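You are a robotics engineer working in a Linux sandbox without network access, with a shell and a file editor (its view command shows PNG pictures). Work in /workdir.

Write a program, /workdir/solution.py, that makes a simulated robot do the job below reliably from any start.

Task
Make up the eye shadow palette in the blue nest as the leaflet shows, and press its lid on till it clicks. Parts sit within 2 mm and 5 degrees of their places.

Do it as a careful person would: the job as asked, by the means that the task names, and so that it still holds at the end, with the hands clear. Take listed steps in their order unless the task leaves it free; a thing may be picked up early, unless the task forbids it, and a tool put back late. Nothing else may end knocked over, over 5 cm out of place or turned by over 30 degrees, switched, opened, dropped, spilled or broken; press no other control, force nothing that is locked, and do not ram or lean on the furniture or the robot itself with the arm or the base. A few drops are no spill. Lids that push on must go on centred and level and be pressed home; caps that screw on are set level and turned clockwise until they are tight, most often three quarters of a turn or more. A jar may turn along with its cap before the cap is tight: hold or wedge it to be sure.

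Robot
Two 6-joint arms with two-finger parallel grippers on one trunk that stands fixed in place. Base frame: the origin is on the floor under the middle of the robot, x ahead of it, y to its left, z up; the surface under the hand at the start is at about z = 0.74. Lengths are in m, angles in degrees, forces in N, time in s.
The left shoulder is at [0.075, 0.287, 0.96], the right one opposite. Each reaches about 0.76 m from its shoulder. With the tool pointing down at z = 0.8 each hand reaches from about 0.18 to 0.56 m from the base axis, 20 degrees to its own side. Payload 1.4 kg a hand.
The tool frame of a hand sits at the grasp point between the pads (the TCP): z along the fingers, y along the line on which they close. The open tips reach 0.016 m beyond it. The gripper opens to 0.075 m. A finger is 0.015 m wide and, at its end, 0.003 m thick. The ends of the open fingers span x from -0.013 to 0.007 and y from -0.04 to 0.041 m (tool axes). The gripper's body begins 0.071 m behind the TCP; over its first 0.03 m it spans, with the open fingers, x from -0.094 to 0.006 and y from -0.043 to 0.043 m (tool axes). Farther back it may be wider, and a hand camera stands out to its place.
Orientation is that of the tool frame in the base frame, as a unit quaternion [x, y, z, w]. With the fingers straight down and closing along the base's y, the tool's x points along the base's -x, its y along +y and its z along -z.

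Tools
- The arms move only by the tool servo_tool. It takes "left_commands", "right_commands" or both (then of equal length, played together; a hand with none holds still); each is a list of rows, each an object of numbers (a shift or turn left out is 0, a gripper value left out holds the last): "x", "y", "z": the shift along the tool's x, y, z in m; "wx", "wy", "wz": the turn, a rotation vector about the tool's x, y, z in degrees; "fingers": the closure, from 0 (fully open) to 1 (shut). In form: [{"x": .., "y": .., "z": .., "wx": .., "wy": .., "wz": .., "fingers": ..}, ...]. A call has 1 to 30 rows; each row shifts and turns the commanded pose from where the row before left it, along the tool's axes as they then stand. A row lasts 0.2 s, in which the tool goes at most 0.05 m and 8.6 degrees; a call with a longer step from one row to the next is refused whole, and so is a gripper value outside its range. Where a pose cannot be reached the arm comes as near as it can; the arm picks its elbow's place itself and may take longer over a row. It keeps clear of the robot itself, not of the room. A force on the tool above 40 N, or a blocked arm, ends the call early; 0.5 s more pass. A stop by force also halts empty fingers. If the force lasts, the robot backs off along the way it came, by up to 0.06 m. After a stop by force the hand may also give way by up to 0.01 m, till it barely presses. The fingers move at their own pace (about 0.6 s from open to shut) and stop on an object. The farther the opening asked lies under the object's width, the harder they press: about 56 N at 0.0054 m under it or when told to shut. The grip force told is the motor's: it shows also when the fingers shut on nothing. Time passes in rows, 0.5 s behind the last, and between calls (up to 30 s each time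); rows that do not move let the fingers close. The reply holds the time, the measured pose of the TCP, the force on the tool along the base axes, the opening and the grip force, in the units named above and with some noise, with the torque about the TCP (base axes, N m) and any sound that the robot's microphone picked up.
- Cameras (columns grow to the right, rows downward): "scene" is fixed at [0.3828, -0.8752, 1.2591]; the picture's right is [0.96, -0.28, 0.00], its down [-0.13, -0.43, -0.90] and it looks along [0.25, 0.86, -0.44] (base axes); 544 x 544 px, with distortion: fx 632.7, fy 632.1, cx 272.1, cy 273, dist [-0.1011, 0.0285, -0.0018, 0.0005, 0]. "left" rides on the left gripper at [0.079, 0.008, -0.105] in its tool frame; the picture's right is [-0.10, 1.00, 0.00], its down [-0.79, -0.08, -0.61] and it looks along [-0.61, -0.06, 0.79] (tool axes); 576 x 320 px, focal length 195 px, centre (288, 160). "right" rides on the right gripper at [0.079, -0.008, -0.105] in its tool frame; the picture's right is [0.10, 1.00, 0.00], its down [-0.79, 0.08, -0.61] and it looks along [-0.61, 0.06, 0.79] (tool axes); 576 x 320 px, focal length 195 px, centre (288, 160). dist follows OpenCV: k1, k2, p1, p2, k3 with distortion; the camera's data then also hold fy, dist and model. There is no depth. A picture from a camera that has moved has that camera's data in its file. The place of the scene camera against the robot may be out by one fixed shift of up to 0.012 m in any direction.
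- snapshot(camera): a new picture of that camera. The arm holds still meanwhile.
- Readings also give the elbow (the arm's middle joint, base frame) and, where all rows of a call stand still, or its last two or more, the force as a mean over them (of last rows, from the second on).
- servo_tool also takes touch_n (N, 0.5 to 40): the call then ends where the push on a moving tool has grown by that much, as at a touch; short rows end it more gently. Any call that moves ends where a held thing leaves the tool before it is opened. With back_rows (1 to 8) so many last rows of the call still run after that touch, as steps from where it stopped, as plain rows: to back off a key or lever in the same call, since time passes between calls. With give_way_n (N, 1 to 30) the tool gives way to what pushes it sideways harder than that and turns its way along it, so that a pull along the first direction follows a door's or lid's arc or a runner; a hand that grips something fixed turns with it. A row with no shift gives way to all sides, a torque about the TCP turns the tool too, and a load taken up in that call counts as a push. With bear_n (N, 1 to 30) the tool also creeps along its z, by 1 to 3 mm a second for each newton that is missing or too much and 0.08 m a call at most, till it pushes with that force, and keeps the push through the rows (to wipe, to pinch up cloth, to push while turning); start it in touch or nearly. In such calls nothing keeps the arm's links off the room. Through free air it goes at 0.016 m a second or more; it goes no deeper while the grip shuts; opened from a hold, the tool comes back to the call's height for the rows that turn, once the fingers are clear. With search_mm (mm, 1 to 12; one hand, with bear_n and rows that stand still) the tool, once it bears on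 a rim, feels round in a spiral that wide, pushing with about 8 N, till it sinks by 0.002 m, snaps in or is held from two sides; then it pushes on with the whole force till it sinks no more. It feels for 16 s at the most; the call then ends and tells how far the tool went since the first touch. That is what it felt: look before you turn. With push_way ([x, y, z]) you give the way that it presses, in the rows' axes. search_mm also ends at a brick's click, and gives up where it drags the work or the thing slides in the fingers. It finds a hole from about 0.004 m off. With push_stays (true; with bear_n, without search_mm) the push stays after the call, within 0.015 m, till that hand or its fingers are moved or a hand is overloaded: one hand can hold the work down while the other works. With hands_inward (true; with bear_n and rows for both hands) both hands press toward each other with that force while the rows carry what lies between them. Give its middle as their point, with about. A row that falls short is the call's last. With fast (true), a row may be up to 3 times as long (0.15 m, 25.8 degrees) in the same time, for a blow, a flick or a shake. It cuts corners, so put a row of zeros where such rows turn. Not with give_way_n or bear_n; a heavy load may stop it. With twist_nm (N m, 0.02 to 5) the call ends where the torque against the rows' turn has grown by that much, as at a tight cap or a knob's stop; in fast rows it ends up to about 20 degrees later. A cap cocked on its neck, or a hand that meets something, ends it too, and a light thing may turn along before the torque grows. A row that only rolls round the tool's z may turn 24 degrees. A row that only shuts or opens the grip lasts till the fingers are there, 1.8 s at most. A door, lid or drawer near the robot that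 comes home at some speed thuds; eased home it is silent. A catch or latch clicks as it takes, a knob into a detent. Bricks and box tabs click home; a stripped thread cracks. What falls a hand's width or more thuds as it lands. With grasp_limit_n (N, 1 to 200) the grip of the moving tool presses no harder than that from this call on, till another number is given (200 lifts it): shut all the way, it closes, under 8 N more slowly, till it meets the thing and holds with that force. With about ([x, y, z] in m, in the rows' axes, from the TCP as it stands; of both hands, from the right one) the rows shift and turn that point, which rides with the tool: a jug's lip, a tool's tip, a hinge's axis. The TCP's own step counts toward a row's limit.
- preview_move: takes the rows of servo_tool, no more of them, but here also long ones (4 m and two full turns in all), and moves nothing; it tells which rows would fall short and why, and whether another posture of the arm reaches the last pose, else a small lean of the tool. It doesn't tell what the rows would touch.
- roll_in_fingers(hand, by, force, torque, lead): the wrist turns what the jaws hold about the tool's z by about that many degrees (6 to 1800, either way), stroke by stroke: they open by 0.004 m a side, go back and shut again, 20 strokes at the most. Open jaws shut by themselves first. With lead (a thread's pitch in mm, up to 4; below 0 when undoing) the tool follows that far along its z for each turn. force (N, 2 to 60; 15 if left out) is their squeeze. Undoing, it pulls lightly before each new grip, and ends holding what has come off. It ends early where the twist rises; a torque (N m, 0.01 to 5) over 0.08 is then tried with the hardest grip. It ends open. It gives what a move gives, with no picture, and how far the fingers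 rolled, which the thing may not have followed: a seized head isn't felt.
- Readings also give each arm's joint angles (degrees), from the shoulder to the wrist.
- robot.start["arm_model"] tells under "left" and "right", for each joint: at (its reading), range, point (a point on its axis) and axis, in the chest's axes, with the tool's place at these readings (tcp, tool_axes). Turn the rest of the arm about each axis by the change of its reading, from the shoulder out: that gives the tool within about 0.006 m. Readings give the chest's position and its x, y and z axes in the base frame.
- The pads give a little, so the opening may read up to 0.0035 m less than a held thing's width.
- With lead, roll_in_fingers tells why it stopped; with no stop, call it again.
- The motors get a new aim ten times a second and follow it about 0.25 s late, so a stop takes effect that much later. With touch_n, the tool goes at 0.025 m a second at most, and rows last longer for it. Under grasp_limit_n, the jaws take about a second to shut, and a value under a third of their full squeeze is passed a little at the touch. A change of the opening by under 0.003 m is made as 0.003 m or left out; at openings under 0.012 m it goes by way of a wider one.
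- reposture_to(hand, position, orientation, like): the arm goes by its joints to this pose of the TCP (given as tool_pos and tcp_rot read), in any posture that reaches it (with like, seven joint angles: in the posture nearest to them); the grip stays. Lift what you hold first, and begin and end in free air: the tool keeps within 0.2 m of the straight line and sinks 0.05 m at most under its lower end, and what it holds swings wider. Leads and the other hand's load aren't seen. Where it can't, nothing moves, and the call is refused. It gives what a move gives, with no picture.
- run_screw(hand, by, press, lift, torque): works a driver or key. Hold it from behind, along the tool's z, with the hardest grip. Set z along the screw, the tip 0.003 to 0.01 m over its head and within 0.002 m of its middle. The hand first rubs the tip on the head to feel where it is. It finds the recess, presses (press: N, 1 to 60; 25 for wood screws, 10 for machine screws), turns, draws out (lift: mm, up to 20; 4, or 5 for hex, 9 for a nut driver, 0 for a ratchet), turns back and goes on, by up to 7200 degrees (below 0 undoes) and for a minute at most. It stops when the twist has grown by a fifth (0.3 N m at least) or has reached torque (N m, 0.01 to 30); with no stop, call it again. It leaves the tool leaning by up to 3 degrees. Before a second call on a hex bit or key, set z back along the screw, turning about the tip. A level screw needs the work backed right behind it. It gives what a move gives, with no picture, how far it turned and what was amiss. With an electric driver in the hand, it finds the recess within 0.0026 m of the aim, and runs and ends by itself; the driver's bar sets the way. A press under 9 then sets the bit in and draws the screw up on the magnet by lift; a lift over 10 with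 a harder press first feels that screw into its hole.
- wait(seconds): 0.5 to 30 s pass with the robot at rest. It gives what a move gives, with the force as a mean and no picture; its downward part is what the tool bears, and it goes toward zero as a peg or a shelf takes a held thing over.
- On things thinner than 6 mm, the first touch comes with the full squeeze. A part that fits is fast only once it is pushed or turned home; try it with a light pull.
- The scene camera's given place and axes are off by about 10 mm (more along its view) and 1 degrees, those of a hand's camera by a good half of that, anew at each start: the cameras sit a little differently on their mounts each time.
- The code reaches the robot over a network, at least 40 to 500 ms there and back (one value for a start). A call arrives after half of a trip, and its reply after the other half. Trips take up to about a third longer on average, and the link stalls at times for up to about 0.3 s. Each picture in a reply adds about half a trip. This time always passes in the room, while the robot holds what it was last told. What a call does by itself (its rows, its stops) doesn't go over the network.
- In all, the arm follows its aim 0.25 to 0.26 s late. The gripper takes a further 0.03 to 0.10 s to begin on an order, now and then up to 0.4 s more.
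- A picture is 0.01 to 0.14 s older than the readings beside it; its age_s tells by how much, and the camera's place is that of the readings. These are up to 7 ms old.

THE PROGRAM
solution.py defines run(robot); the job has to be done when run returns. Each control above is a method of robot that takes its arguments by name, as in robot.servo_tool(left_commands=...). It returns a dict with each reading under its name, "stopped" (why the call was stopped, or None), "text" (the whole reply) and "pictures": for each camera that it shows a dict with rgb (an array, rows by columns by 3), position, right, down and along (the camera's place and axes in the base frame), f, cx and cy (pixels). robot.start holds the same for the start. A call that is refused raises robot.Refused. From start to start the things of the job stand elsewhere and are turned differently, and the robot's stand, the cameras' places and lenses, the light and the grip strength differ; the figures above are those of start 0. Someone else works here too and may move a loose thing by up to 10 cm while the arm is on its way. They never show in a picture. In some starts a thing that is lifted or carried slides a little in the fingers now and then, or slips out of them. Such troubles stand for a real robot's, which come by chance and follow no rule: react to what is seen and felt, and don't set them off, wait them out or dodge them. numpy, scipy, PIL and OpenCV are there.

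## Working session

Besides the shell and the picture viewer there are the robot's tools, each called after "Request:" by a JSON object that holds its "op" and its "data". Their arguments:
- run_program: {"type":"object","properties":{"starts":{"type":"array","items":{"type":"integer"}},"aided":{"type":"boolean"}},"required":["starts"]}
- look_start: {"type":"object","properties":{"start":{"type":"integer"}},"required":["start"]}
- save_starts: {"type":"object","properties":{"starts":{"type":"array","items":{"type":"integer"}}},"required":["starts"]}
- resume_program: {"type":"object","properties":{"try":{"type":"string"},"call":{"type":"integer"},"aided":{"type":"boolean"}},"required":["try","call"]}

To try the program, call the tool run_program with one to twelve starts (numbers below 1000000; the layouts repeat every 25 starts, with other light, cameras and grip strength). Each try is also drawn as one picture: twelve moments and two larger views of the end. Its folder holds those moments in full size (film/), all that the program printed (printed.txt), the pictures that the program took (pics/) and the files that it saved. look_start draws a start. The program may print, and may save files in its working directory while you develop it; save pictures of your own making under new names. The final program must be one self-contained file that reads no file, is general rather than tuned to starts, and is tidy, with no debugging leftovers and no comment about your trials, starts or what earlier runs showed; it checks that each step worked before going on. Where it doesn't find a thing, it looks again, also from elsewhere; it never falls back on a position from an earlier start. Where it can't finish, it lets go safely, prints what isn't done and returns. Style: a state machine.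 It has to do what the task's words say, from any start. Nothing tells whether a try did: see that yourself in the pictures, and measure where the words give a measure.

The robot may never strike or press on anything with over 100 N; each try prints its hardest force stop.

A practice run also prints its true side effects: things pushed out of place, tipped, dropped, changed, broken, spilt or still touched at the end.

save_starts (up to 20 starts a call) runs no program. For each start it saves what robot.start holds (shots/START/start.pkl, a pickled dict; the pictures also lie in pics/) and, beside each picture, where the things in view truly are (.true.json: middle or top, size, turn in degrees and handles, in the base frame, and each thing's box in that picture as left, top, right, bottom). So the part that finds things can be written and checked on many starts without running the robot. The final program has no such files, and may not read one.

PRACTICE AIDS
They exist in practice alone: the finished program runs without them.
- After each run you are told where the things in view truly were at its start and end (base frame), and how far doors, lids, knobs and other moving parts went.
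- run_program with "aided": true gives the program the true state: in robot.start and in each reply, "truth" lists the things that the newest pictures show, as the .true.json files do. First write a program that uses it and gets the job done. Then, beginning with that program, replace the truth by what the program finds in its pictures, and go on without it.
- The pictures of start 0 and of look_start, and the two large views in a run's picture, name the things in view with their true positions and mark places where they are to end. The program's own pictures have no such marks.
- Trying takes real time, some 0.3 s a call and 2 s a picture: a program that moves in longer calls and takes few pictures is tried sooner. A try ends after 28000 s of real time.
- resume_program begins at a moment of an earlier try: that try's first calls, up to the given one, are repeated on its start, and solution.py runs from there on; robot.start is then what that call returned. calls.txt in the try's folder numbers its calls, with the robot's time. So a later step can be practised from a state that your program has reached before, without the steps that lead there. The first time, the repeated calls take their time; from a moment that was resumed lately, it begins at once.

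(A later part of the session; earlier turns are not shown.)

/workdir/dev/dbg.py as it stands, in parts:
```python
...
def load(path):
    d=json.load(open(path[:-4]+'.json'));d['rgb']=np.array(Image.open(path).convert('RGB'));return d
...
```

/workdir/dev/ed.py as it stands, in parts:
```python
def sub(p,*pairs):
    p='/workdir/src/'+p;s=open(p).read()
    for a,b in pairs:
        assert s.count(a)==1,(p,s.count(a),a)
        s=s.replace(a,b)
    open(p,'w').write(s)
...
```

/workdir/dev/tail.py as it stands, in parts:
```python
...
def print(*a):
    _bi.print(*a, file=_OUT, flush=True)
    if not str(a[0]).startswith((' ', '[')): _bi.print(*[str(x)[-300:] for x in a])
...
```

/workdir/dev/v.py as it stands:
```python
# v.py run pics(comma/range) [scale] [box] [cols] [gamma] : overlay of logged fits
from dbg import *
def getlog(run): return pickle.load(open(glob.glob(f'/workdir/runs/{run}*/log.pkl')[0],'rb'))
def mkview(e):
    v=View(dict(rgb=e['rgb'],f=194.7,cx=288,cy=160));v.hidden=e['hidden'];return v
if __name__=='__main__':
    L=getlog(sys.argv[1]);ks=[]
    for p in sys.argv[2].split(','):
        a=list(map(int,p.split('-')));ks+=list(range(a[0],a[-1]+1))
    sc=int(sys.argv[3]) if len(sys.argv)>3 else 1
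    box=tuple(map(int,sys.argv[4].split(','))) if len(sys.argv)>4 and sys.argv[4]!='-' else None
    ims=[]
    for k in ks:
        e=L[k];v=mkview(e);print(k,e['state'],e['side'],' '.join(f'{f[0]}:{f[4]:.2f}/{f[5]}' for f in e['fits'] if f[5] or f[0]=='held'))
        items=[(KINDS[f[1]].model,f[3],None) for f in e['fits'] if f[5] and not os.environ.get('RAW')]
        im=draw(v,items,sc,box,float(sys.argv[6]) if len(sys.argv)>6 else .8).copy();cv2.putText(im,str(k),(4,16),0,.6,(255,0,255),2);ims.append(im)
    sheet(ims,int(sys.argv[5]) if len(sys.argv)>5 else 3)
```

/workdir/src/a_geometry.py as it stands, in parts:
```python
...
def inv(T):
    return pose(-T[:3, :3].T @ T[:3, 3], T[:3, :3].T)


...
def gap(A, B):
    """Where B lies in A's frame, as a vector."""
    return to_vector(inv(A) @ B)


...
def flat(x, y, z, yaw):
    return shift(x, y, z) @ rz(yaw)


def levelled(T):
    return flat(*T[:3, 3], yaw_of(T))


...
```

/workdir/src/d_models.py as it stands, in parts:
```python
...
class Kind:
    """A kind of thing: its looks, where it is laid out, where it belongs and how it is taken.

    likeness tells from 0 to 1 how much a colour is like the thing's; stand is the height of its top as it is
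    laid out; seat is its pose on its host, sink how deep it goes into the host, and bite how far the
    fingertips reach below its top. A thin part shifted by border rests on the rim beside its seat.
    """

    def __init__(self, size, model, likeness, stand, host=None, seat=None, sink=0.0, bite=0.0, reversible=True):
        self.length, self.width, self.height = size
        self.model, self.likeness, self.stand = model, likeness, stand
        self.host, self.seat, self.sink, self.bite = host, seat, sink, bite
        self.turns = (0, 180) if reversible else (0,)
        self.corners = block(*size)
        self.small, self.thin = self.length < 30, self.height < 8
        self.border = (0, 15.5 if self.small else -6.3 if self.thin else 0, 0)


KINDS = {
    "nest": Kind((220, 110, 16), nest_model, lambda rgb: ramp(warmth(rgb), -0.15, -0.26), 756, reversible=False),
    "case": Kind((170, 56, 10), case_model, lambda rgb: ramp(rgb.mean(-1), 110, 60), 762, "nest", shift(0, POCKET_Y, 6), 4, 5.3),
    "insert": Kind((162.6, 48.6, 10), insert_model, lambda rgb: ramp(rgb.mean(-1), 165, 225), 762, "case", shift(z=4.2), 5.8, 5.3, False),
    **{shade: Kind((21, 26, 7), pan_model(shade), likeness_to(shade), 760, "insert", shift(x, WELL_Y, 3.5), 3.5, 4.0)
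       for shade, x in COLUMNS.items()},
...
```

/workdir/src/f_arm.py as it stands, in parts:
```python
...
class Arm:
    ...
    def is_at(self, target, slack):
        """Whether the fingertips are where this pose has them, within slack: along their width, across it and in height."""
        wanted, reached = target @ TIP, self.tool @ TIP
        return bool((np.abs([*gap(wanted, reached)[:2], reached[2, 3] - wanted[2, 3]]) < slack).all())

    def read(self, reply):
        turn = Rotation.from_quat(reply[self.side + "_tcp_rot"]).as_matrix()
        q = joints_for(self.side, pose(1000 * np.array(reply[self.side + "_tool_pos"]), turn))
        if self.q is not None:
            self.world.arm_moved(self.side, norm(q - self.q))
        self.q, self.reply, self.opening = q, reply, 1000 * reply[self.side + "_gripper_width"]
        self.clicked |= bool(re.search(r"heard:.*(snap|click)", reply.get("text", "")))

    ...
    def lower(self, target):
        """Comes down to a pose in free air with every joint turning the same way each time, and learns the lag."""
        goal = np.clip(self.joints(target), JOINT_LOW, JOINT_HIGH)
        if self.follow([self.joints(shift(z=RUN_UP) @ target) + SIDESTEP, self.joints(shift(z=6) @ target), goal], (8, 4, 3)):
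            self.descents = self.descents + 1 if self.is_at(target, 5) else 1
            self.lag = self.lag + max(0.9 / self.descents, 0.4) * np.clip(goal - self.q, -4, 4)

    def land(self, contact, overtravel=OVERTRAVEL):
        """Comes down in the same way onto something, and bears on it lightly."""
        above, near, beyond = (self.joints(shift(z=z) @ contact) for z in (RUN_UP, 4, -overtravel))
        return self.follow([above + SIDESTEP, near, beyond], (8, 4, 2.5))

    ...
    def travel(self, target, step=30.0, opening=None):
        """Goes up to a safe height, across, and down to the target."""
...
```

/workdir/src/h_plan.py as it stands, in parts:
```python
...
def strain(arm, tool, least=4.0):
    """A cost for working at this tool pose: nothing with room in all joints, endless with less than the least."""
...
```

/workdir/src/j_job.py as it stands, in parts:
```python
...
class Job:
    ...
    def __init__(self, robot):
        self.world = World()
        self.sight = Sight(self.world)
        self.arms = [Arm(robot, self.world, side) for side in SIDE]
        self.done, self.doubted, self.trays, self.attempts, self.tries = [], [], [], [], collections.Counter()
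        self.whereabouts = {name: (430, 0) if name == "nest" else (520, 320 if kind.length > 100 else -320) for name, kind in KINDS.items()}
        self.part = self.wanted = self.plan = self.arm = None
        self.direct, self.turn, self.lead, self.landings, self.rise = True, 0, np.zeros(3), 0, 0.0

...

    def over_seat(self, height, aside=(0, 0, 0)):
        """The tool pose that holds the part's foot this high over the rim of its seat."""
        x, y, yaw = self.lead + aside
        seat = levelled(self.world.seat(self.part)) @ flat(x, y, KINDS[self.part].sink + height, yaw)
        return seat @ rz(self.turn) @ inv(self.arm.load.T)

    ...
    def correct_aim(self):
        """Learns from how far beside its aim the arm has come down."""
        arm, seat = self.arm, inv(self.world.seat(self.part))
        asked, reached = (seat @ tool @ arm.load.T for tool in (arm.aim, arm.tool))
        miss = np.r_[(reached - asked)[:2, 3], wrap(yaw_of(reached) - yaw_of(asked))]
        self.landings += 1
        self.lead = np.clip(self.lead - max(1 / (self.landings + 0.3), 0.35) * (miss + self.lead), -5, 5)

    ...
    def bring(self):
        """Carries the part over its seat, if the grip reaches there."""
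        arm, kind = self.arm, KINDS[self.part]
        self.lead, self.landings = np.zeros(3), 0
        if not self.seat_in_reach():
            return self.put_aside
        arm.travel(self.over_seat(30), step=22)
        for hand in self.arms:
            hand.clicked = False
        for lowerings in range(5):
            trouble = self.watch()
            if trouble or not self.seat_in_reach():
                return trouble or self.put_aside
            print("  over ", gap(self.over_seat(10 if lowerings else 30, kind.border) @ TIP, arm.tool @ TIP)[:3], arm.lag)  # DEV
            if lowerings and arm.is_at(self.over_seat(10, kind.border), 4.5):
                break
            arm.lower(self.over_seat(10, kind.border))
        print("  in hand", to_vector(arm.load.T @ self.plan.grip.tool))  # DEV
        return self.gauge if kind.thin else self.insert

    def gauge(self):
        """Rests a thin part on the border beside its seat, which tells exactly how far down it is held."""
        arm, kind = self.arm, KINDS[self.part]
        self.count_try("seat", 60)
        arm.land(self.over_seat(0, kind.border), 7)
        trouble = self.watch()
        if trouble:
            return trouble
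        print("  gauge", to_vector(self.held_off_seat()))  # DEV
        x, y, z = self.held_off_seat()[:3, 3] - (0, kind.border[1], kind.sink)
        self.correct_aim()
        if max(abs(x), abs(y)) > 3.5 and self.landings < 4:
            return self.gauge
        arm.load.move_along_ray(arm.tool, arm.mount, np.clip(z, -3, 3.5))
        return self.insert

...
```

```bash
cd /workdir && grep -n -v -e 'hover' -e ' off ' -e 'over ' runs/044_start67/dev.txt | sed -n 1,330p | cut -c1-110
```

```text
1:DROPS {'green': 'lift', 'gold': 'land', 'case': 'lower', 'insert': 'lower'}
2:[survey None c0 p0]
3:[search nest c0 p0]
4:[survey None c9 p4]
5:[search insert c9 p4]
6:[survey None c11 p5]
7:[search applicator c11 p5]
8:[survey None c15 p7]
9:[search case c20 p9]
10:  plan left 0 True (0, 0, 0, 14) [443.3  53.6]
11:[approach case c30 p13]
12:  plan left 0 True (0, 0, 0, 14) [444.6  53.1]
13:[approach case c32 p14]
17:[grasp case c39 p17]
18:  width 55.1 39.2
19:  rise [-0.2  1.3 -0.9]
20:[bring case c44 p18]
22:DROP case lower 1 tip [434.9  59.  778.5] c49 p19
23:The case left the fingers.
24:[inspect case c53 p20]
25:  lies  case [ 3.3  3.5  4.4 -0.2  0.3  0.7]
26:  lies  case [3.3 3.8 4.  0.2 0.1 0.6]
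27:  lies  case [3.2 3.7 4.  0.1 0.1 0.6]
28:  plan left 0 True (0, 0, 0, 14) [444.7  52.8]
29:[approach case c62 p24]
34:[grasp case c71 p28]
35:  width 55.1 39.6
36:  rise [ 1.  -0.3 -1.3]
37:[bring case c76 p29]
40:  in hand [ 0.5 -0.1 -1.1 -0.2  0.4 -0.4]
41:  down  [ 0.1  0.7  1.3  0.6 -0.6  0.1] 2.5 [0. 0. 0.]
42:  down  [-2.7  0.   3.   0.1  1.  -0.1] 4.6 [-0.1  0.2 -0. ]
43:  down  [ 0.2  0.3  1.  -0.2 -0.1  0.1] 1.3 [ 1.  -0.2 -0. ]
44:[inspect case c88 p34]
45:  lies  case [ 0.3  0.4  1.2 -0.5  0.5 -0.1]
46:  lies  case [ 0.6  0.   0.2 -0.1  0.1  0. ]
47:  lies  case [ 0.6  0.   0.2 -0.1  0.1  0. ]
48:  plan left 0 True (0, 0, 0, 14) [444.8  53. ]
49:[approach insert c91 p36]
54:[grasp insert c101 p40]
55:  width 47.6 39.5
56:  rise [ 0.6 -0.3  0.2]
57:[bring insert c106 p41]
59:DROP insert lower 4 tip [431.6  58.9 778. ] c111 p42
60:The insert left the fingers.
61:[inspect insert c115 p43]
62:  lies  insert [-1.4  0.1  2.5 -0.   2.2 -0.3]
63:  lies  insert [-1.5  0.1  2.5  0.1  2.2 -0.3]
64:  lies  insert [-1.4  0.2  2.6  0.1  2.2 -0.3]
65:  plan left 0 True (0, 0, 0, 14) [444.   52.6]
66:[approach insert c124 p47]
70:[grasp insert c131 p50]
71:  width 48.1 35.9
72:  rise [ 1.3 -2.2 -2.4]
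74:[grasp insert c138 p51]
75:  width 43.9 0.1
76:[search insert c142 p51]
77:[inspect insert c146 p53]
78:  lies  insert [ 0.2  0.4 -0.5  0.2  0.   0. ]
79:  lies  insert [ 0.2  0.4 -0.5  0.2  0.   0. ]
80:[search cream c149 p55]
81:  plan right 22 True (270, 22, 0, 0) [388.   87.1]
82:[approach cream c154 p57]
85:  felt 15.9 0.1
88:[grasp cream c165 p62]
89:  width 19.8 40.0
90:  rise [ 1.1  0.1 -0.6]
91:[bring cream c170 p63]
94:  in hand [ 0.5  0.1 -1.   0.3  0.6 -0.1]
95:  gauge [-1.3 18.6  4.6  0.5  0.2  0.2]
96:  down  [ 0.4  2.   3.5  0.6  0.1 -0.1] 3.7 [-0.2 -2.1 -0.2]
97:  down  [ 0.3 -0.5 -0.1  0.3  0.3  0.2] 0.0 [ 0.4 -2.6 -0.2]
98:[inspect cream c182 p68]
99:  lies  cream [-0.3 -0.3  0.5 -0.5  0.  -0. ]
100:  lies  cream [-0.3 -0.3  0.5 -0.5  0.  -0. ]
101:  plan right 2 True (0, -8, 0, 0) [411.8  78.5]
102:[approach pink c183 p69]
105:  felt 16.3 -0.3
107:[grasp pink c192 p73]
108:  width 25.0 39.5
109:  rise [ 1.4 -1.9 -0.3]
110:[bring pink c197 p74]
113:  in hand [-1.6 -0.  -0.5 -0.2 -0.1 -0.5]
114:  gauge [-1.  17.   4.8  0.4 -0.   0. ]
115:  down  [-0.8  0.9  3.   0.2 -0.3  0.2] 3.1 [ 0.1 -0.9  0. ]
116:  down  [ 0.1 -0.5 -0.2 -0.1  0.   0.1] -0.2 [ 0.4 -0.8  0. ]
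117:[inspect pink c209 p79]
118:  lies  pink [ 0.1 -0.7  0.  -0.2 -1.3  0.2]
119:  lies  pink [ 0.1 -0.7  0.  -0.2 -1.3  0.2]
120:  plan right 4 True (0, -8, 0, 0) [434.4  67.3]
121:[approach gold c210 p80]
124:  felt 15.9 0.1
127:[grasp gold c221 p85]
128:  width 25.0 39.5
129:  rise [-0.3 -0.2 -1. ]
130:[bring gold c226 p86]
133:  in hand [ 0.1  0.  -1.   0.   0.2 -0.2]
134:DROP gold land 6 tip [442.2  84.1 768.7] c233 p88
135:The gold left the fingers.
136:  plan left 3 False (90, 0, 0, 0) [440. 180.]
137:[approach gold c237 p89]
141:[grasp gold c246 p92]
142:  width 20.0 39.9
143:  rise [ 0.9 -1.5  0.2]
144:[put_aside gold c251 p93]
145:  spot [440. 180.] 0
146:  plan left 0 True (0, 0, 0, 0) [434.2  67.9]
147:[approach gold c258 p95]
150:  felt 7.3 -0.3
152:[grasp gold c267 p99]
153:  width 25.0 39.5
154:  rise [-1.  -0.2 -1. ]
155:[bring gold c272 p100]
158:  in hand [-0.5  0.1 -1.   0.3  0.3  0.1]
159:  gauge [ 0.9 15.8  2.9  0.1 -0.2  0.2]
160:  down  [-0.2  2.   3.3 -0.2  0.   0.2] 3.4 [-0.5  0.5 -0.2]
161:  down  [ 1.2  0.5  3.3  0.1 -0.5  0.1] 3.4 [-0.4  0.  -0.2]
162:  down  [ 0.6  0.3  1.4 -0.  -0.1 -0. ] 1.5 [-0.8 -0.  -0.2]
163:[inspect gold c286 p106]
164:  lies  gold [ 0.   0.3 -0.4  0.1  0.7 -0.2]
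165:  lies  gold [ 0.   0.3 -0.4  0.1  0.7 -0.2]
166:  plan right 21 True (270, 22, 0, 0) [457.4  56.9]
167:[approach brown c287 p107]
170:  felt 16.8 -0.8
173:[grasp brown c299 p112]
174:  width 19.8 39.5
175:  rise [ 1.7 -1.3 -0.3]
176:[bring brown c304 p113]
179:  in hand [ 0.7 -0.  -0.7 -0.1  0.5 -0.3]
180:  gauge [-0.7 18.1  4.8  0.3  0.   0.1]
181:  down  [-0.4  0.6  2.4 -0.1  0.  -0.1] 2.5 [-0.6 -1.5  0. ]
182:  down  [-0.5  0.3  2.5  0.2 -0.1 -0. ] 2.6 [-0.3 -1.4  0. ]
183:  down  [ 0.1 -0.9 -0.2 -0.1 -0.2  0.2] -0.2 [ 0.  -1.4  0. ]
184:[inspect brown c318 p119]
185:  lies  brown [ 0.3 -0.3 -0.2  0.2 -0.2 -0.5]
186:  lies  brown [ 0.3 -0.3 -0.2  0.2 -0.2 -0.5]
187:  plan right 12 True (0, -8, 0, 0) [481.   46.2]
188:[approach purple c319 p120]
191:  felt 16.3 -0.3
193:[grasp purple c328 p124]
194:  width 25.0 39.1
195:  rise [ 1.5 -0.9 -1. ]
196:[bring purple c333 p125]
202:  in hand [-1.8 -0.1 -1.3 -0.3 -0.1  0. ]
203:  gauge [ 0.8 17.5  4.5  0.9 -0.7  0. ]
204:  down  [ 9.1 32.1 33.6  7.4 -2.7  0.1] 35.8 [-5. -5. -0.]
205:  down  [ 9.2 33.  32.5  7.4 -2.7 -0.2] 34.6 [-5. -5.  0.]
206:  down  [ 8.8 33.5 32.5  7.4 -2.7  0.5] 34.6 [-5.  -5.   0.1]
207:  down  [ 8.9 31.3 29.3  7.1 -2.7  0. ] 31.4 [-5. -5.  0.]
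208:  down  [ 8.5 31.4 28.8  6.9 -2.5  0.3] 30.9 [-5.  -5.   0.1]
209:  down  [ 8.2 32.7 34.2  7.4 -2.7  0.2] 36.4 [-5. -5. -0.]
210:  down  [ 8.8 32.7 31.   7.3 -2.7  0. ] 33.1 [-5. -5.  0.]
211:  gauge [ 8.8 41.5 33.2  7.  -2.6 -0.1]
212:  down  [ 8.4 34.3 32.4  7.2 -2.5  0.3] 34.5 [-5.  -5.   0.1]
213:  down  [ 9.  34.  33.1  7.5 -2.7  0.4] 35.3 [-5.  -5.   0.1]
214:  down  [ 9.4 34.3 32.6  7.5 -2.8  0.2] 34.8 [-5.  -5.   0.1]
215:  down  [ 9.8 33.7 30.7  7.1 -2.7  0.4] 32.8 [-5. -5.  0.]
216:  down  [10.3 34.1 32.2  7.4 -2.7  0.1] 34.4 [-5. -5. -0.]
217:  down  [10.6 35.3 32.3  7.1 -2.7  0.4] 34.4 [-5. -5. -0.]
218:  down  [10.6 34.5 33.6  7.3 -2.7  0.3] 35.8 [-5.  -5.  -0.1]
219:[put_aside purple c376 p146]
220:  spot [408. -60.] 60
221:[inspect purple c382 p148]
222:  lies  case [ 0.3  0.8  1.  -0.6  0.2  0.1]
223:  lies  insert [-0.3  0.1 -1.1  0.9 -0.2 -0.1]
224:  lies  cream [ 0.3 -0.5 -0.  -0.3 -0.8 -0.6]
225:  lies  pink [ 0.1 -0.1 -0.7 -0.2 -0.3 -0.1]
226:  lies  gold [-0.5 -0.2 -1.   0.6 -0.1  0.2]
227:  lies  brown [-0.6 -0.3 -0.3 -0.2  0.3  0.5]
228:  lies  case [ 0.3  0.8  1.  -0.6  0.2  0.1]
229:  lies  insert [-0.1  0.2 -0.2  0.2 -0.  -0. ]
230:  lies  cream [ 0.3 -0.5 -0.  -0.2 -0.7 -0.6]
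231:  lies  pink [ 0.1 -0.1 -0.8 -0.2 -0.1 -0. ]
232:  lies  gold [-0.5 -0.1 -1.2  0.8 -0.   0.2]
233:  lies  brown [-0.5 -0.3 -0.4  0.   0.3  0.5]
234:  plan left 1 True (0, 8, 0, 0) [482.9  46.4]
235:[approach purple c387 p151]
238:  felt 2.5 4.5
240:[grasp purple c397 p155]
241:  width 21.1 0.1
242:[search purple c401 p155]
243:  plan left 1 True (0, 8, 0, 0) [483.6  46.4]
244:[approach purple c404 p156]
248:  felt 2.7 4.3
252:[grasp purple c419 p163]
253:  width 24.7 39.2
254:  rise [0.3 0.1 0.7]
255:   STOP 423 stopped in row 4 (left hand): the held thing left the tool; the commanded pose is now the meas
256:The purple left the fingers.
257:  plan left 2 True (0, 8, 0, 0) [482.6  46.1]
258:[approach purple c428 p164]
261:  felt 6.0 1.0
263:[grasp purple c437 p168]
264:  width 24.7 39.2
265:  rise [ 2.1 -0.7  1.1]
266:[bring purple c442 p169]
269:  in hand [ 0.9 -0.1  1.  -0.3 -0.1 -0.1]
270:  gauge [-1.6 18.   5.   0.3  0.   0.4]
271:  down  [ 0.4  1.8  3.6  0.1 -0.5 -0.1] 3.7 [ 1.3 -0.8 -0.3]
272:  down  [ 0.7  0.2  2.6  0.1 -0.2  0.1] 2.6 [ 1.2 -1.2 -0.2]
273:  down  [ 1.8 -0.5  3.3  0.2 -0.3 -0. ] 3.4 [ 0.9 -1.4 -0.2]
274:  down  [ 1.1 -1.2  2.9  0.2 -0.4  0. ] 3.0 [ 0.5 -1.2 -0.2]
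275:  down  [-1.  -0.8 -0.3  0.2 -0.5  0. ] -0.1 [ 0.1 -0.9 -0.3]
276:[inspect purple c460 p177]
277:  lies  purple [-0.6 -0.6 -0.5  0.1  0.6 -0.1]
278:  lies  purple [-0.6 -0.6 -0.5  0.1  0.6 -0.1]
279:  plan right 22 True (270, 22, 0, 0) [505.   34.9]
280:[approach green c461 p178]
286:  felt 15.3 0.7
288:[grasp green c477 p185]
289:  width 19.8 39.8
290:  rise [ 1.  -2.3 -1. ]
291:DROP green lift 6 tip [ 614.1 -349.   789.4] c482 p185
292:The green left the fingers.
293:  plan right 21 True (270, 22, 0, 0) [505.   34.9]
294:[approach green c487 p186]
297:  felt 15.7 0.3
299:[grasp green c496 p190]
300:  width 19.8 37.9
301:  rise [1.7 0.6 0.8]
302:[bring green c501 p191]
306:  in hand [ 1.9 -0.   0.  -0.1  0.4  0.2]
307:  gauge [-0.6 17.4  5.   0.1 -0.2  0.4]
308:  down  [ 2.7  2.2  4.5  0.5 -0.4 -0.2] 4.7 [-0.1 -1.3 -0.2]
309:  down  [ 3.1  2.6  3.4  0.5 -0.4 -0.1] 3.6 [-1.1 -2.  -0.2]
310:  down  [-0.4  0.5  4.9  0.5 -0.2 -0. ] 5.0 [-1.9 -2.9 -0.2]
311:  down  [ 0.1  0.4  3.3  0.6 -0.4  0.1] 3.5 [-1.9 -3.1 -0.1]
312:  down  [-0.9 -1.   2.6  0.2 -0.1 -0.1] 2.7 [-1.7 -3.2 -0.1]
313:  down  [-0.1 -0.6  3.7  0.2 -0.3 -0.1] 3.8 [-1.5 -2.8 -0.1]
314:  down  [ 0.8  1.8  3.9  0.4 -0.3 -0.1] 4.1 [-1.5 -2.8 -0.1]
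315:  gauge [-1.  14.8  3.4  0.5 -0.2  0.1]
316:  down  [ 0.3  0.6  4.   0.3 -0.3  0. ] 4.1 [-1.5 -3.2 -0.1]
317:  down  [ 0.4  1.1  4.8  0.2 -0.2  0.1] 4.8 [-1.6 -3.1 -0.1]
318:  down  [-0.9 -0.1  2.7  0.4 -0.1  0. ] 2.8 [-1.6 -3.6 -0.2]
319:  down  [-1.  -1.   3.7  0.2 -0.1  0. ] 3.7 [-1.3 -3.5 -0.2]
320:  down  [-0.1 -1.   2.9  0.2 -0.3  0. ] 3.0 [-0.9 -3.2 -0.2]
321:  down  [ 0.3 -0.1  2.9  0.1 -0.1 -0.1] 3.0 [-0.9 -2.8 -0.2]
322:  down  [ 0.4 -1.   3.5  0.  -0.3 -0.1] 3.5 [-1.  -2.8 -0.2]
323:[put_aside green c539 p210]
324:  spot [408. -60.] 60
325:[inspect green c545 p212]
326:  lies  case [-0.1  0.2  0.2  2.5  1.1  0.4]
327:  lies  case [-0.3 -0.   0.4  3.   0.6  0.3]
328:  lies  insert [-1.  -1.  -0.4 -2.5 -0.6 -0.3]
329:  lies  cream [ 0.2  0.5 -1.3  1.1 -0.4  0.2]
330:  lies  pink [-0.1 -0.1 -1.3 -1.7 -0.8  0. ]
331:  lies  gold [-0.6 -0.3 -1.1 -1.7 -0.2  0.1]
332:  lies  brown [-0.6  0.  -0.8 -2.1 -0.7  0.1]
333:  lies  purple [-0.5  0.  -0.8 -2.7 -0.3 -0.4]
334:  plan left 0 True (0, 0, 0, 14) [443.6  55.4]
335:[approach case c552 p216]
339:[grasp case c560 p219]
340:  width 55.1 39.4
341:  rise [ 1.3  1.1 -1.5]
342:[bring case c566 p220]
345:  in hand [ 0.9  0.1 -1.5  0.2 -0.4  0.4]
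346:  down  [-0.5  0.8  3.4 -0.2  0.2  0.1] 3.8 [0. 0. 0.]
347:  down  [-0.4  0.8  3.4 -0.1  0.2 -0.1] 3.7 [ 0.3 -0.  -0. ]
348:  down  [-0.4  0.8  3.6  0.2  0.1  0.1] 3.8 [0.4 0.  0.1]
349:  down  [ 2.2  0.5  5.2  0.  -0.3 -0.2] 5.6 [ 0.5 -0.6  0. ]
350:  down  [-0.9  0.3  3.2  0.2  0.1  0.3] 3.5 [-0.1 -0.5  0.1]
351:  down  [-1.   0.2  3.2  0.3 -0.   0.1] 3.4 [ 0.1 -0.5 -0. ]
352:  down  [0.1 0.  3.3 0.3 0.  0.2] 3.5 [ 0.5 -0.7 -0.1]
353:  down  [0.1 0.  3.2 0.3 0.1 0.1] 3.5 [ 0.4 -0.5 -0.1]
354:  down  [-1.2  0.3  3.1  0.3 -0.  -0.1] 3.3 [ 0.4 -0.6 -0.1]
355:  down  [-0.1 -0.   3.2  0.3 -0.  -0.1] 3.4 [ 0.7 -0.7 -0.1]
356:  down  [-0.  -0.1  3.1  0.5  0.2 -0.1] 3.6 [ 0.8 -0.7 -0.1]
357:  down  [ 0.1 -0.5  3.2  0.3  0.2 -0.2] 3.6 [ 0.8 -0.5 -0.1]
358:  down  [-0.4 -0.4  3.2  0.3  0.1 -0.1] 3.5 [ 0.8 -0.5  0. ]
359:  down  [ 0.4 -2.7  7.4  0.3 -0.9  0.5] 8.9 [ 1.  -0.2  0.1]
360:  down  [ 0.5 -1.6  4.9  0.3 -0.1  0. ] 5.3 [ 0.9  0.1 -0. ]
361:  down  [ 0.5 -1.7  5.   0.3 -0.   0. ] 5.3 [ 0.7  0.7 -0.1]
362:[put_aside case c619 p238]
363:  spot [ 280. -120.] -60
364:[inspect case c626 p240]
365:  plan left 0 True (0, 0, 0, 14) [442.6  55.7]
366:[approach case c634 p244]
367:[search case c637 p245]
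368:  plan left 5 True (180, 0, 0, 30) [442.1  55.2]
369:[approach case c668 p258]
373:[grasp case c676 p261]
374:  width 55.1 40.1
375:  rise [ 1.3 -2.  -0.7]
376:[bring case c681 p262]
380:  in hand [-1.2  0.2 -0.2  0.7 -0.3 -0.5]
381:  down  [-0.4  1.1  3.1  0.6 -0.3  0.2] 3.8 [0. 0. 0.]
382:  down  [0.3 0.1 0.4 0.7 0.4 0. ] 1.3 [-0.2 -0.4 -0.1]
383:[inspect case c693 p267]
384:  lies  case [-0.4  0.5  0.1  1.7  0.6  0.1]
385:  lies  case [-0.2  0.3 -0.7  0.6  0.4  0. ]
386:  lies  case [-0.2  0.3 -0.7  0.6  0.4  0. ]
387:  plan left 0 True (0, 0, 0, 14) [441.7  55.3]
388:[approach insert c696 p269]
389:[search insert c699 p270]
390:[inspect insert c704 p272]
391:  lies  insert [-0.4 -0.9  0.2  2.5  0.   0.1]
392:  lies  insert [-0.4 -0.9  0.2  2.5  0.   0.1]
393:[search cream c707 p274]
394:[inspect cream c712 p276]
395:  lies  cream [ 0.6 -0.7 -2.1  0.   1.4  0.2]
396:  lies  cream [ 0.6 -0.7 -2.1  0.   1.4  0.2]
397:[search pink c715 p278]
398:[inspect pink c719 p280]
399:  lies  pink [ 0.1 -0.  -1.6 -0.1  0.5  0.4]
400:  lies  pink [ 0.1 -0.  -1.6 -0.1  0.5  0.4]
401:[search gold c722 p282]
402:[inspect gold c726 p284]
403:  lies  gold [-0.4  0.2 -1.3  0.3  0.5  0.4]
404:  lies  gold [-0.4  0.2 -1.3  0.3  0.5  0.4]
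405:[search brown c729 p286]
406:[inspect brown c733 p288]
407:  lies  brown [-0.5  0.3 -0.9 -0.  -0.2  0.2]
408:  lies  brown [-0.5  0.3 -0.9 -0.  -0.2  0.2]
409:[search purple c736 p290]
410:[inspect purple c740 p292]
411:  lies  purple [-0.3  0.4 -0.5 -1.2 -0.3 -0.1]
412:  lies  purple [-0.3  0.4 -0.5 -1.2 -0.3 -0.1]
413:  plan left 9 True (180, 16, 0, 0) [503.1  34. ]
414:[approach green c744 p294]
417:  felt 7.1 -0.1
420:[grasp green c755 p299]
421:  width 25.0 40.0
422:  rise [ 1.4 -1.3 -0.7]
423:[bring green c760 p300]
426:  in hand [ 0.9  0.  -1.   0.  -0.2 -0.3]
427:  gauge [ 1.5 18.7  4.  -0.  -0.8  0.1]
428:  down  [ 0.3  2.7  3.1 -0.1 -0.7  0.2] 3.2 [-0.8 -1.4  0.1]
429:  down  [ 0.8  1.7  3.   0.1 -0.7  0.2] 3.1 [-1.  -2.3 -0. ]
430:  down  [ 0.1 -1.   2.2  0.1 -0.5  0.1] 2.3 [-1.3 -2.7 -0.1]
431:[inspect green c774 p306]
```

```bash
cd /workdir && python - <<'E'
import pickle, numpy as np
np.set_printoptions(precision=1, suppress=True, linewidth=200)
M=pickle.load(open('runs/044_start67/moves.pkl','rb'))
for m in M:
    if 332<=m[1]<=356: print(m[0][0],m[1],m[2],m[7],'cmd',m[3],'lag',m[4],'q-cmd',m[5]-m[3],m[6],m[8])
E
sed -n 335,350p runs/044_start67/calls.txt | cut -c1-260; sed -n 196,204p runs/044_start67/dev.txt
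```

```text
335 666.8 s snapshot
336 669.8 s servo_tool
337 670.0 s snapshot
338 673.0 s servo_tool
339 673.1 s snapshot
340 676.0 s servo_tool
341 676.2 s snapshot
342 679.0 s servo_tool
343 679.1 s snapshot
344 681.9 s servo_tool
345 685.2 s servo_tool
346 685.3 s snapshot
347 690.1 s servo_tool
348 690.3 s snapshot
349 694.0 s servo_tool
350 694.2 s snapshot
[bring purple c333 p125]
  over  [-2.7 18.   9.3] [-0.1  0.8 -0.4 -0.3  0.3  0. ]
  over  [-3.1  1.4  4.7] [-0.1  0.8 -1.4  0.3  0.1 -0.1]
  over  [-3.9  4.8  7.7] [-0.1  1.2 -3.7  1.2  0.  -0.2]
  over  [-4.6  9.1  8.5] [-0.1  1.7 -6.5  1.8  0.2 -0.1]
  over  [-5.2 13.3  8.2] [-0.1  2.5 -9.9  1.8  0.2 -0.1]
  in hand [-1.8 -0.1 -1.3 -0.3 -0.1  0. ]
  gauge [ 0.8 17.5  4.5  0.9 -0.7  0. ]
  down  [ 9.1 32.1 33.6  7.4 -2.7  0.1] 35.8 [-5. -5. -0.]
```

```bash
cd /workdir && python - <<'E'
import pickle, numpy as np
np.set_printoptions(precision=1, suppress=True, linewidth=200)
M=pickle.load(open('runs/044_start67/moves.pkl','rb'))
print(len(M), M[0])
for m in M:
    if 325<=m[1]<=356: print(m[0][0],m[1],m[2],m[7],'cmd',m[3],'lag',m[4],'q-cmd',m[5]-m[3],m[6],m[8])
E
ls runs/044_start67; cat dev/drop.py
```

```text
calls.txt
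dev.txt
film
film.png
log.pkl
moves.pkl
pics
printed.txt
solution.py

# ---- dev: lets go of some parts on the way, to practise the recovery
import random as _random
_DROPS = {}
_send2 = Arm.send
def _sd(self, rows, **o):
    caller = sys._getframe(2).f_code.co_name
    caller = 'lift' if caller == 'go' and sys._getframe(3).f_code.co_name == 'lift' else caller
    if self.load and _DROPS.get(self.load.name) == caller and len(rows) > 5:
        del _DROPS[self.load.name]
        k = _RNG.randint(len(rows) // 2 if caller == 'lift' else 1, max(len(rows) - (3 if caller != 'land' else 8), len(rows) // 2))
        rows = [dict(r) for r in rows[:k + 2]]
        was = self.opening
        rows[k]['fingers'] = 1 - min((was + 7) / WIDEST, 1)
        _send(self, rows + [{}])
        _send(self, [{'fingers': 1 - max(was - 3.6, 0) / WIDEST}, {}])
        self.anchor()
        print('DROP', self.load.name, caller, k, 'tip', (self.tool @ TIP)[:3, 3], 'c%d p%d' % (_N[0], len(_LOG)))
        return False
    c, l = self.command.copy(), self.lag.copy(); r = _send(self, rows, **o)
    return r
Arm.send = _sd
_run2 = run
def run(robot):
    global _RNG
    _RNG = _random.Random(int(robot.start['pictures']['scene']['rgb'].sum()))
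    for name in _RNG.sample(list(SHADES), 2) + _RNG.sample(['case', 'insert', 'applicator', 'lid'], 2):
        _DROPS[name] = _RNG.choice(['lift', 'lift', 'travel', 'lower', 'lower', 'land'])
    print('DROPS', _DROPS)
    _run2(robot)Traceback (most recent call last):
  File "<stdin>", line 4, in <module>
IndexError: list index out of range
```

```bash
cd /workdir && python - <<'E'
import pickle, numpy as np
np.set_printoptions(precision=1, suppress=True, linewidth=200)
L=pickle.load(open('runs/044_start67/log.pkl','rb'))
for k in range(120,137):
    e=L[k]; print(k,e['call'],e['side'],e['state'],e['q'],(e['cam']@np.linalg.inv(e['mount']))[:3,3], round(e['opening'],1))
E
cd dev && python v.py 044_start67 126,127,129,130,131,132 1 - 3 2>&1 | tail -3
```

```text
120 321 right approach purple [10.  58.  58.9 63.7 -6.9 83.3] [ 538.1 -280.3  807.1] 35.9
121 323 right approach purple [10.1 58.2 61.6 59.9 -7.1 83.5] [ 539.1 -280.   794.6] 35.9
122 325 right approach purple [10.  59.1 62.5 58.2 -7.2 83.6] [ 538.7 -280.9  784. ] 35.9
123 328 right approach purple [10.  60.2 63.3 56.2 -7.2 83.7] [ 539.1 -281.4  771.8] 35.9
124 333 right grasp purple [10.  56.6 63.2 60.4 -7.2 83.7] [ 533.7 -282.1  801.7] 25.0
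125 335 right bring purple [ 46.1  67.7  40.5  68.3  -6.9 110.4] [477.9  45.7 806.1] 25.0
126 337 right bring purple [ 46.5  78.5  22.2  75.9  -6.3 110.7] [485.3  60.2 789.5] 25.0
127 339 right bring purple [ 46.4  78.2  23.5  75.6  -6.4 110.7] [483.5  57.2 786.8] 25.0
128 341 right bring purple [ 46.4  78.   24.1  76.1  -6.7 110.5] [480.9  54.3 785.2] 25.0
129 343 right bring purple [ 46.3  77.7  24.8  76.7  -6.8 110.5] [478.6  50.7 785.4] 25.0
130 346 right bring purple [ 46.3  78.7  23.2  73.6  -6.8 110.5] [489.7  62.3 784.9] 25.0
131 348 right bring purple [ 45.9  69.3  36.2  63.1  -6.5 110.9] [502.2  70.9 815.3] 25.0
132 350 right bring purple [ 45.8  69.8  35.5  63.3  -6.5 110.8] [502.7  70.9 814.1] 25.0
133 352 right bring purple [ 45.9  70.   35.2  63.5  -6.5 111.3] [502.8  71.5 814.4] 25.0
134 354 right bring purple [ 45.9  69.8  36.2  63.   -6.8 110.8] [501.3  70.1 811.3] 25.0
135 356 right bring purple [ 46.   70.3  35.2  63.8  -6.5 111.2] [500.8  70.9 810.9] 25.0
136 358 right bring purple [ 45.9  69.6  35.6  63.5  -6.6 111. ] [502.2  71.  815.8] 25.0
130 bring purple right held:0.92/22 nest:0.95/326 case:0.78/107 insert:0.95/152 cream:0.84/11 pink:1.00/13 gold:1.00/11 brown:1.00/11
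131 bring purple right held:0.84/21 nest:1.00/367 case:0.87/96 insert:0.91/122 brown:1.00/12
132 bring purple right held:0.80/20 nest:1.00/373 case:0.87/91 insert:0.90/120 brown:1.00/12
```

```bash
cd /workdir && python - <<'E'
import pickle, numpy as np, glob, re, collections
rows=[]
for d in sorted(glob.glob('runs/03[68]_*')+glob.glob('runs/04[234]_*')):
    try: L=pickle.load(open(d+'/log.pkl','rb'))
    except Exception as e: continue
    txt=open(d+'/dev.txt').read()
    blocks=re.findall(r'\[bring (\w+) c(\d+) p(\d+)\]\n((?:[^\[].*\n)*)',txt)
    for name,c,p,body in blocks:
        if name in('case','insert','lid'): continue
        n=body.count('  down '); p=int(p)
        k=p; qs=[]
        while k<len(L) and L[k]['state']=='bring '+name: qs.append(L[k]['q']); k+=1
        if not qs or not n: continue
        rows.append((min(q[2] for q in qs),n,name,d[5:]))
rows.sort()
for r in rows[:25]: print('%.1f'%r[0],*r[1:])
for lo,hi in((0,30),(30,40),(40,50),(50,70),(70,100),(100,180)):
    v=[r[1] for r in rows if lo<=r[0]<hi]
    print(lo,hi,len(v),np.mean(v).round(2) if v else '', sorted(v)[-6:])
E
```

```text
13.8 14 purple 044_start67
20.3 13 cream 036_start11
21.1 4 purple 036_start16
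23.5 2 purple 044_start65
23.8 13 purple 036_start17
27.6 3 cream 042_start52
29.0 5 cream 036_start18
29.6 3 cream 038_start27
30.5 3 brown 036_start16
31.7 3 gold 042_start58
32.1 13 green 036_start23
32.6 5 green 036_start17
32.6 1 purple 038_start25
33.3 1 cream 042_start33
33.3 2 brown 044_start65
34.3 14 green 044_start67
34.3 5 green 036_start3
35.8 1 gold 042_start33
36.4 1 cream 042_start58
36.6 2 green 043_start53
36.9 1 brown 042_start64
37.0 2 pink 038_start49
37.4 2 gold 042_start64
37.6 1 gold 044_start61
38.8 1 cream 036_start15
0 30 8 7.12 [3, 4, 5, 13, 13, 14]
30 40 21 3.1 [3, 3, 5, 5, 13, 14]
40 50 50 2.66 [5, 6, 6, 7, 9, 13]
50 70 104 2.28 [6, 7, 8, 10, 13, 13]
70 100 82 1.74 [3, 4, 4, 4, 5, 5]
100 180 12 1.25 [1, 1, 1, 2, 2, 2]
```

```bash
cd /workdir && cp -r src dev/src_044 && python - <<'E'
exec(open('/workdir/dev/ed.py').read())
sub('f_arm.py',("self.lag = self.lag + max(0.9","self.lag = self.command - goal + max(0.9"))
sub('d_models.py',
 ("A thin part shifted by border rests on the rim beside its seat.","A thin part shifted by one of borders rests on the rim beside its seat."),
 ("self.border = (0, 15.5 if self.small else -6.3 if self.thin else 0, 0)","self.borders = (15.5, -15.7) if self.small else (-6.3,) if self.thin else (0.0,)"))
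sub('j_job.py',
 ("self.direct, self.turn, self.lead, self.landings, self.rise = True, 0, np.zeros(3), 0, 0.0",
  "self.direct, self.turn, self.border, self.rise = True, 0, 0.0, 0.0\n        self.lead, self.landings = np.zeros(3), 0"),
 ("""    def over_seat(self, height, aside=(0, 0, 0)):
        \"\"\"The tool pose that holds the part's foot this high over the rim of its seat.\"\"\"
        x, y, yaw = self.lead + aside
        seat = levelled(self.world.seat(self.part)) @ flat(x, y, KINDS[self.part].sink + height, yaw)""",
  """    def over_seat(self, height, aside=0.0):
        \"\"\"The tool pose that holds the part's foot this high over the rim of its seat.\"\"\"
        x, y, yaw = self.lead
        seat = levelled(self.world.seat(self.part)) @ flat(x, y + aside, KINDS[self.part].sink + height, yaw)"""),
 ("""        arm.travel(self.over_seat(30), step=22)
""","""        self.border = min(kind.borders, key=lambda aside: round(strain(arm, self.over_seat(0, aside), -np.inf) / 4))
        print("  border", self.border)  # DEV
        arm.travel(self.over_seat(30), step=22)
"""),
 ("gap(self.over_seat(10 if lowerings else 30, kind.border)","gap(self.over_seat(10 if lowerings else 30, self.border)"),
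 ("arm.is_at(self.over_seat(10, kind.border), 4.5)","arm.is_at(self.over_seat(10, self.border), 4.5)"),
 ("arm.lower(self.over_seat(10, kind.border))","arm.lower(self.over_seat(10, self.border))"),
 ("arm.land(self.over_seat(0, kind.border), 7)","arm.land(self.over_seat(0, self.border), 7)"),
 ("(0, kind.border[1], kind.sink)","(0, self.border, kind.sink)"),
 ("""        self.correct_aim()
        if self.landings < 16:
            return self.gauge if kind.thin and self.landings == 8 else self.insert
        self.doubted = list(self.done)
""","""        if np.abs(off[:2, 3]).max() > 8:
            return self.bring
        self.correct_aim()
        if self.landings < 16:
            return self.gauge if kind.thin and self.landings == 8 else self.insert
        self.doubted = [name for name in self.done if KINDS[name].thin] or list(self.done)
"""))
E
grep -n "border" src/*.py | grep -v -i -e BORDER_ -e 'border=' | cut -c1-170; dev/build.sh && echo built
```

```text
src/c_fit.py:50:        inside = (uv[..., 0] > border) & (uv[..., 0] < w - 1 - border) & (uv[..., 1] > border) & (uv[..., 1] < h - 1 - border)
src/d_models.py:111:    fingertips reach below its top. A thin part shifted by one of borders rests on the rim beside its seat.
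src/d_models.py:121:        self.borders = (15.5, -15.7) if self.small else (-6.3,) if self.thin else (0.0,)
src/j_job.py:22:        self.direct, self.turn, self.border, self.rise = True, 0, 0.0, 0.0
src/j_job.py:326:        self.border = min(kind.borders, key=lambda aside: round(strain(arm, self.over_seat(0, aside), -np.inf) / 4))
src/j_job.py:327:        print("  border", self.border)  # DEV
src/j_job.py:335:            print("  over ", gap(self.over_seat(10 if lowerings else 30, self.border) @ TIP, arm.tool @ TIP)[:3], arm.lag)  # DEV
src/j_job.py:336:            if lowerings and arm.is_at(self.over_seat(10, self.border), 4.5):
src/j_job.py:338:            arm.lower(self.over_seat(10, self.border))
src/j_job.py:343:        """Rests a thin part on the border beside its seat, which tells exactly how far down it is held."""
src/j_job.py:346:        arm.land(self.over_seat(0, self.border), 7)
src/j_job.py:351:        x, y, z = self.held_off_seat()[:3, 3] - (0, self.border, kind.sink)
built
```

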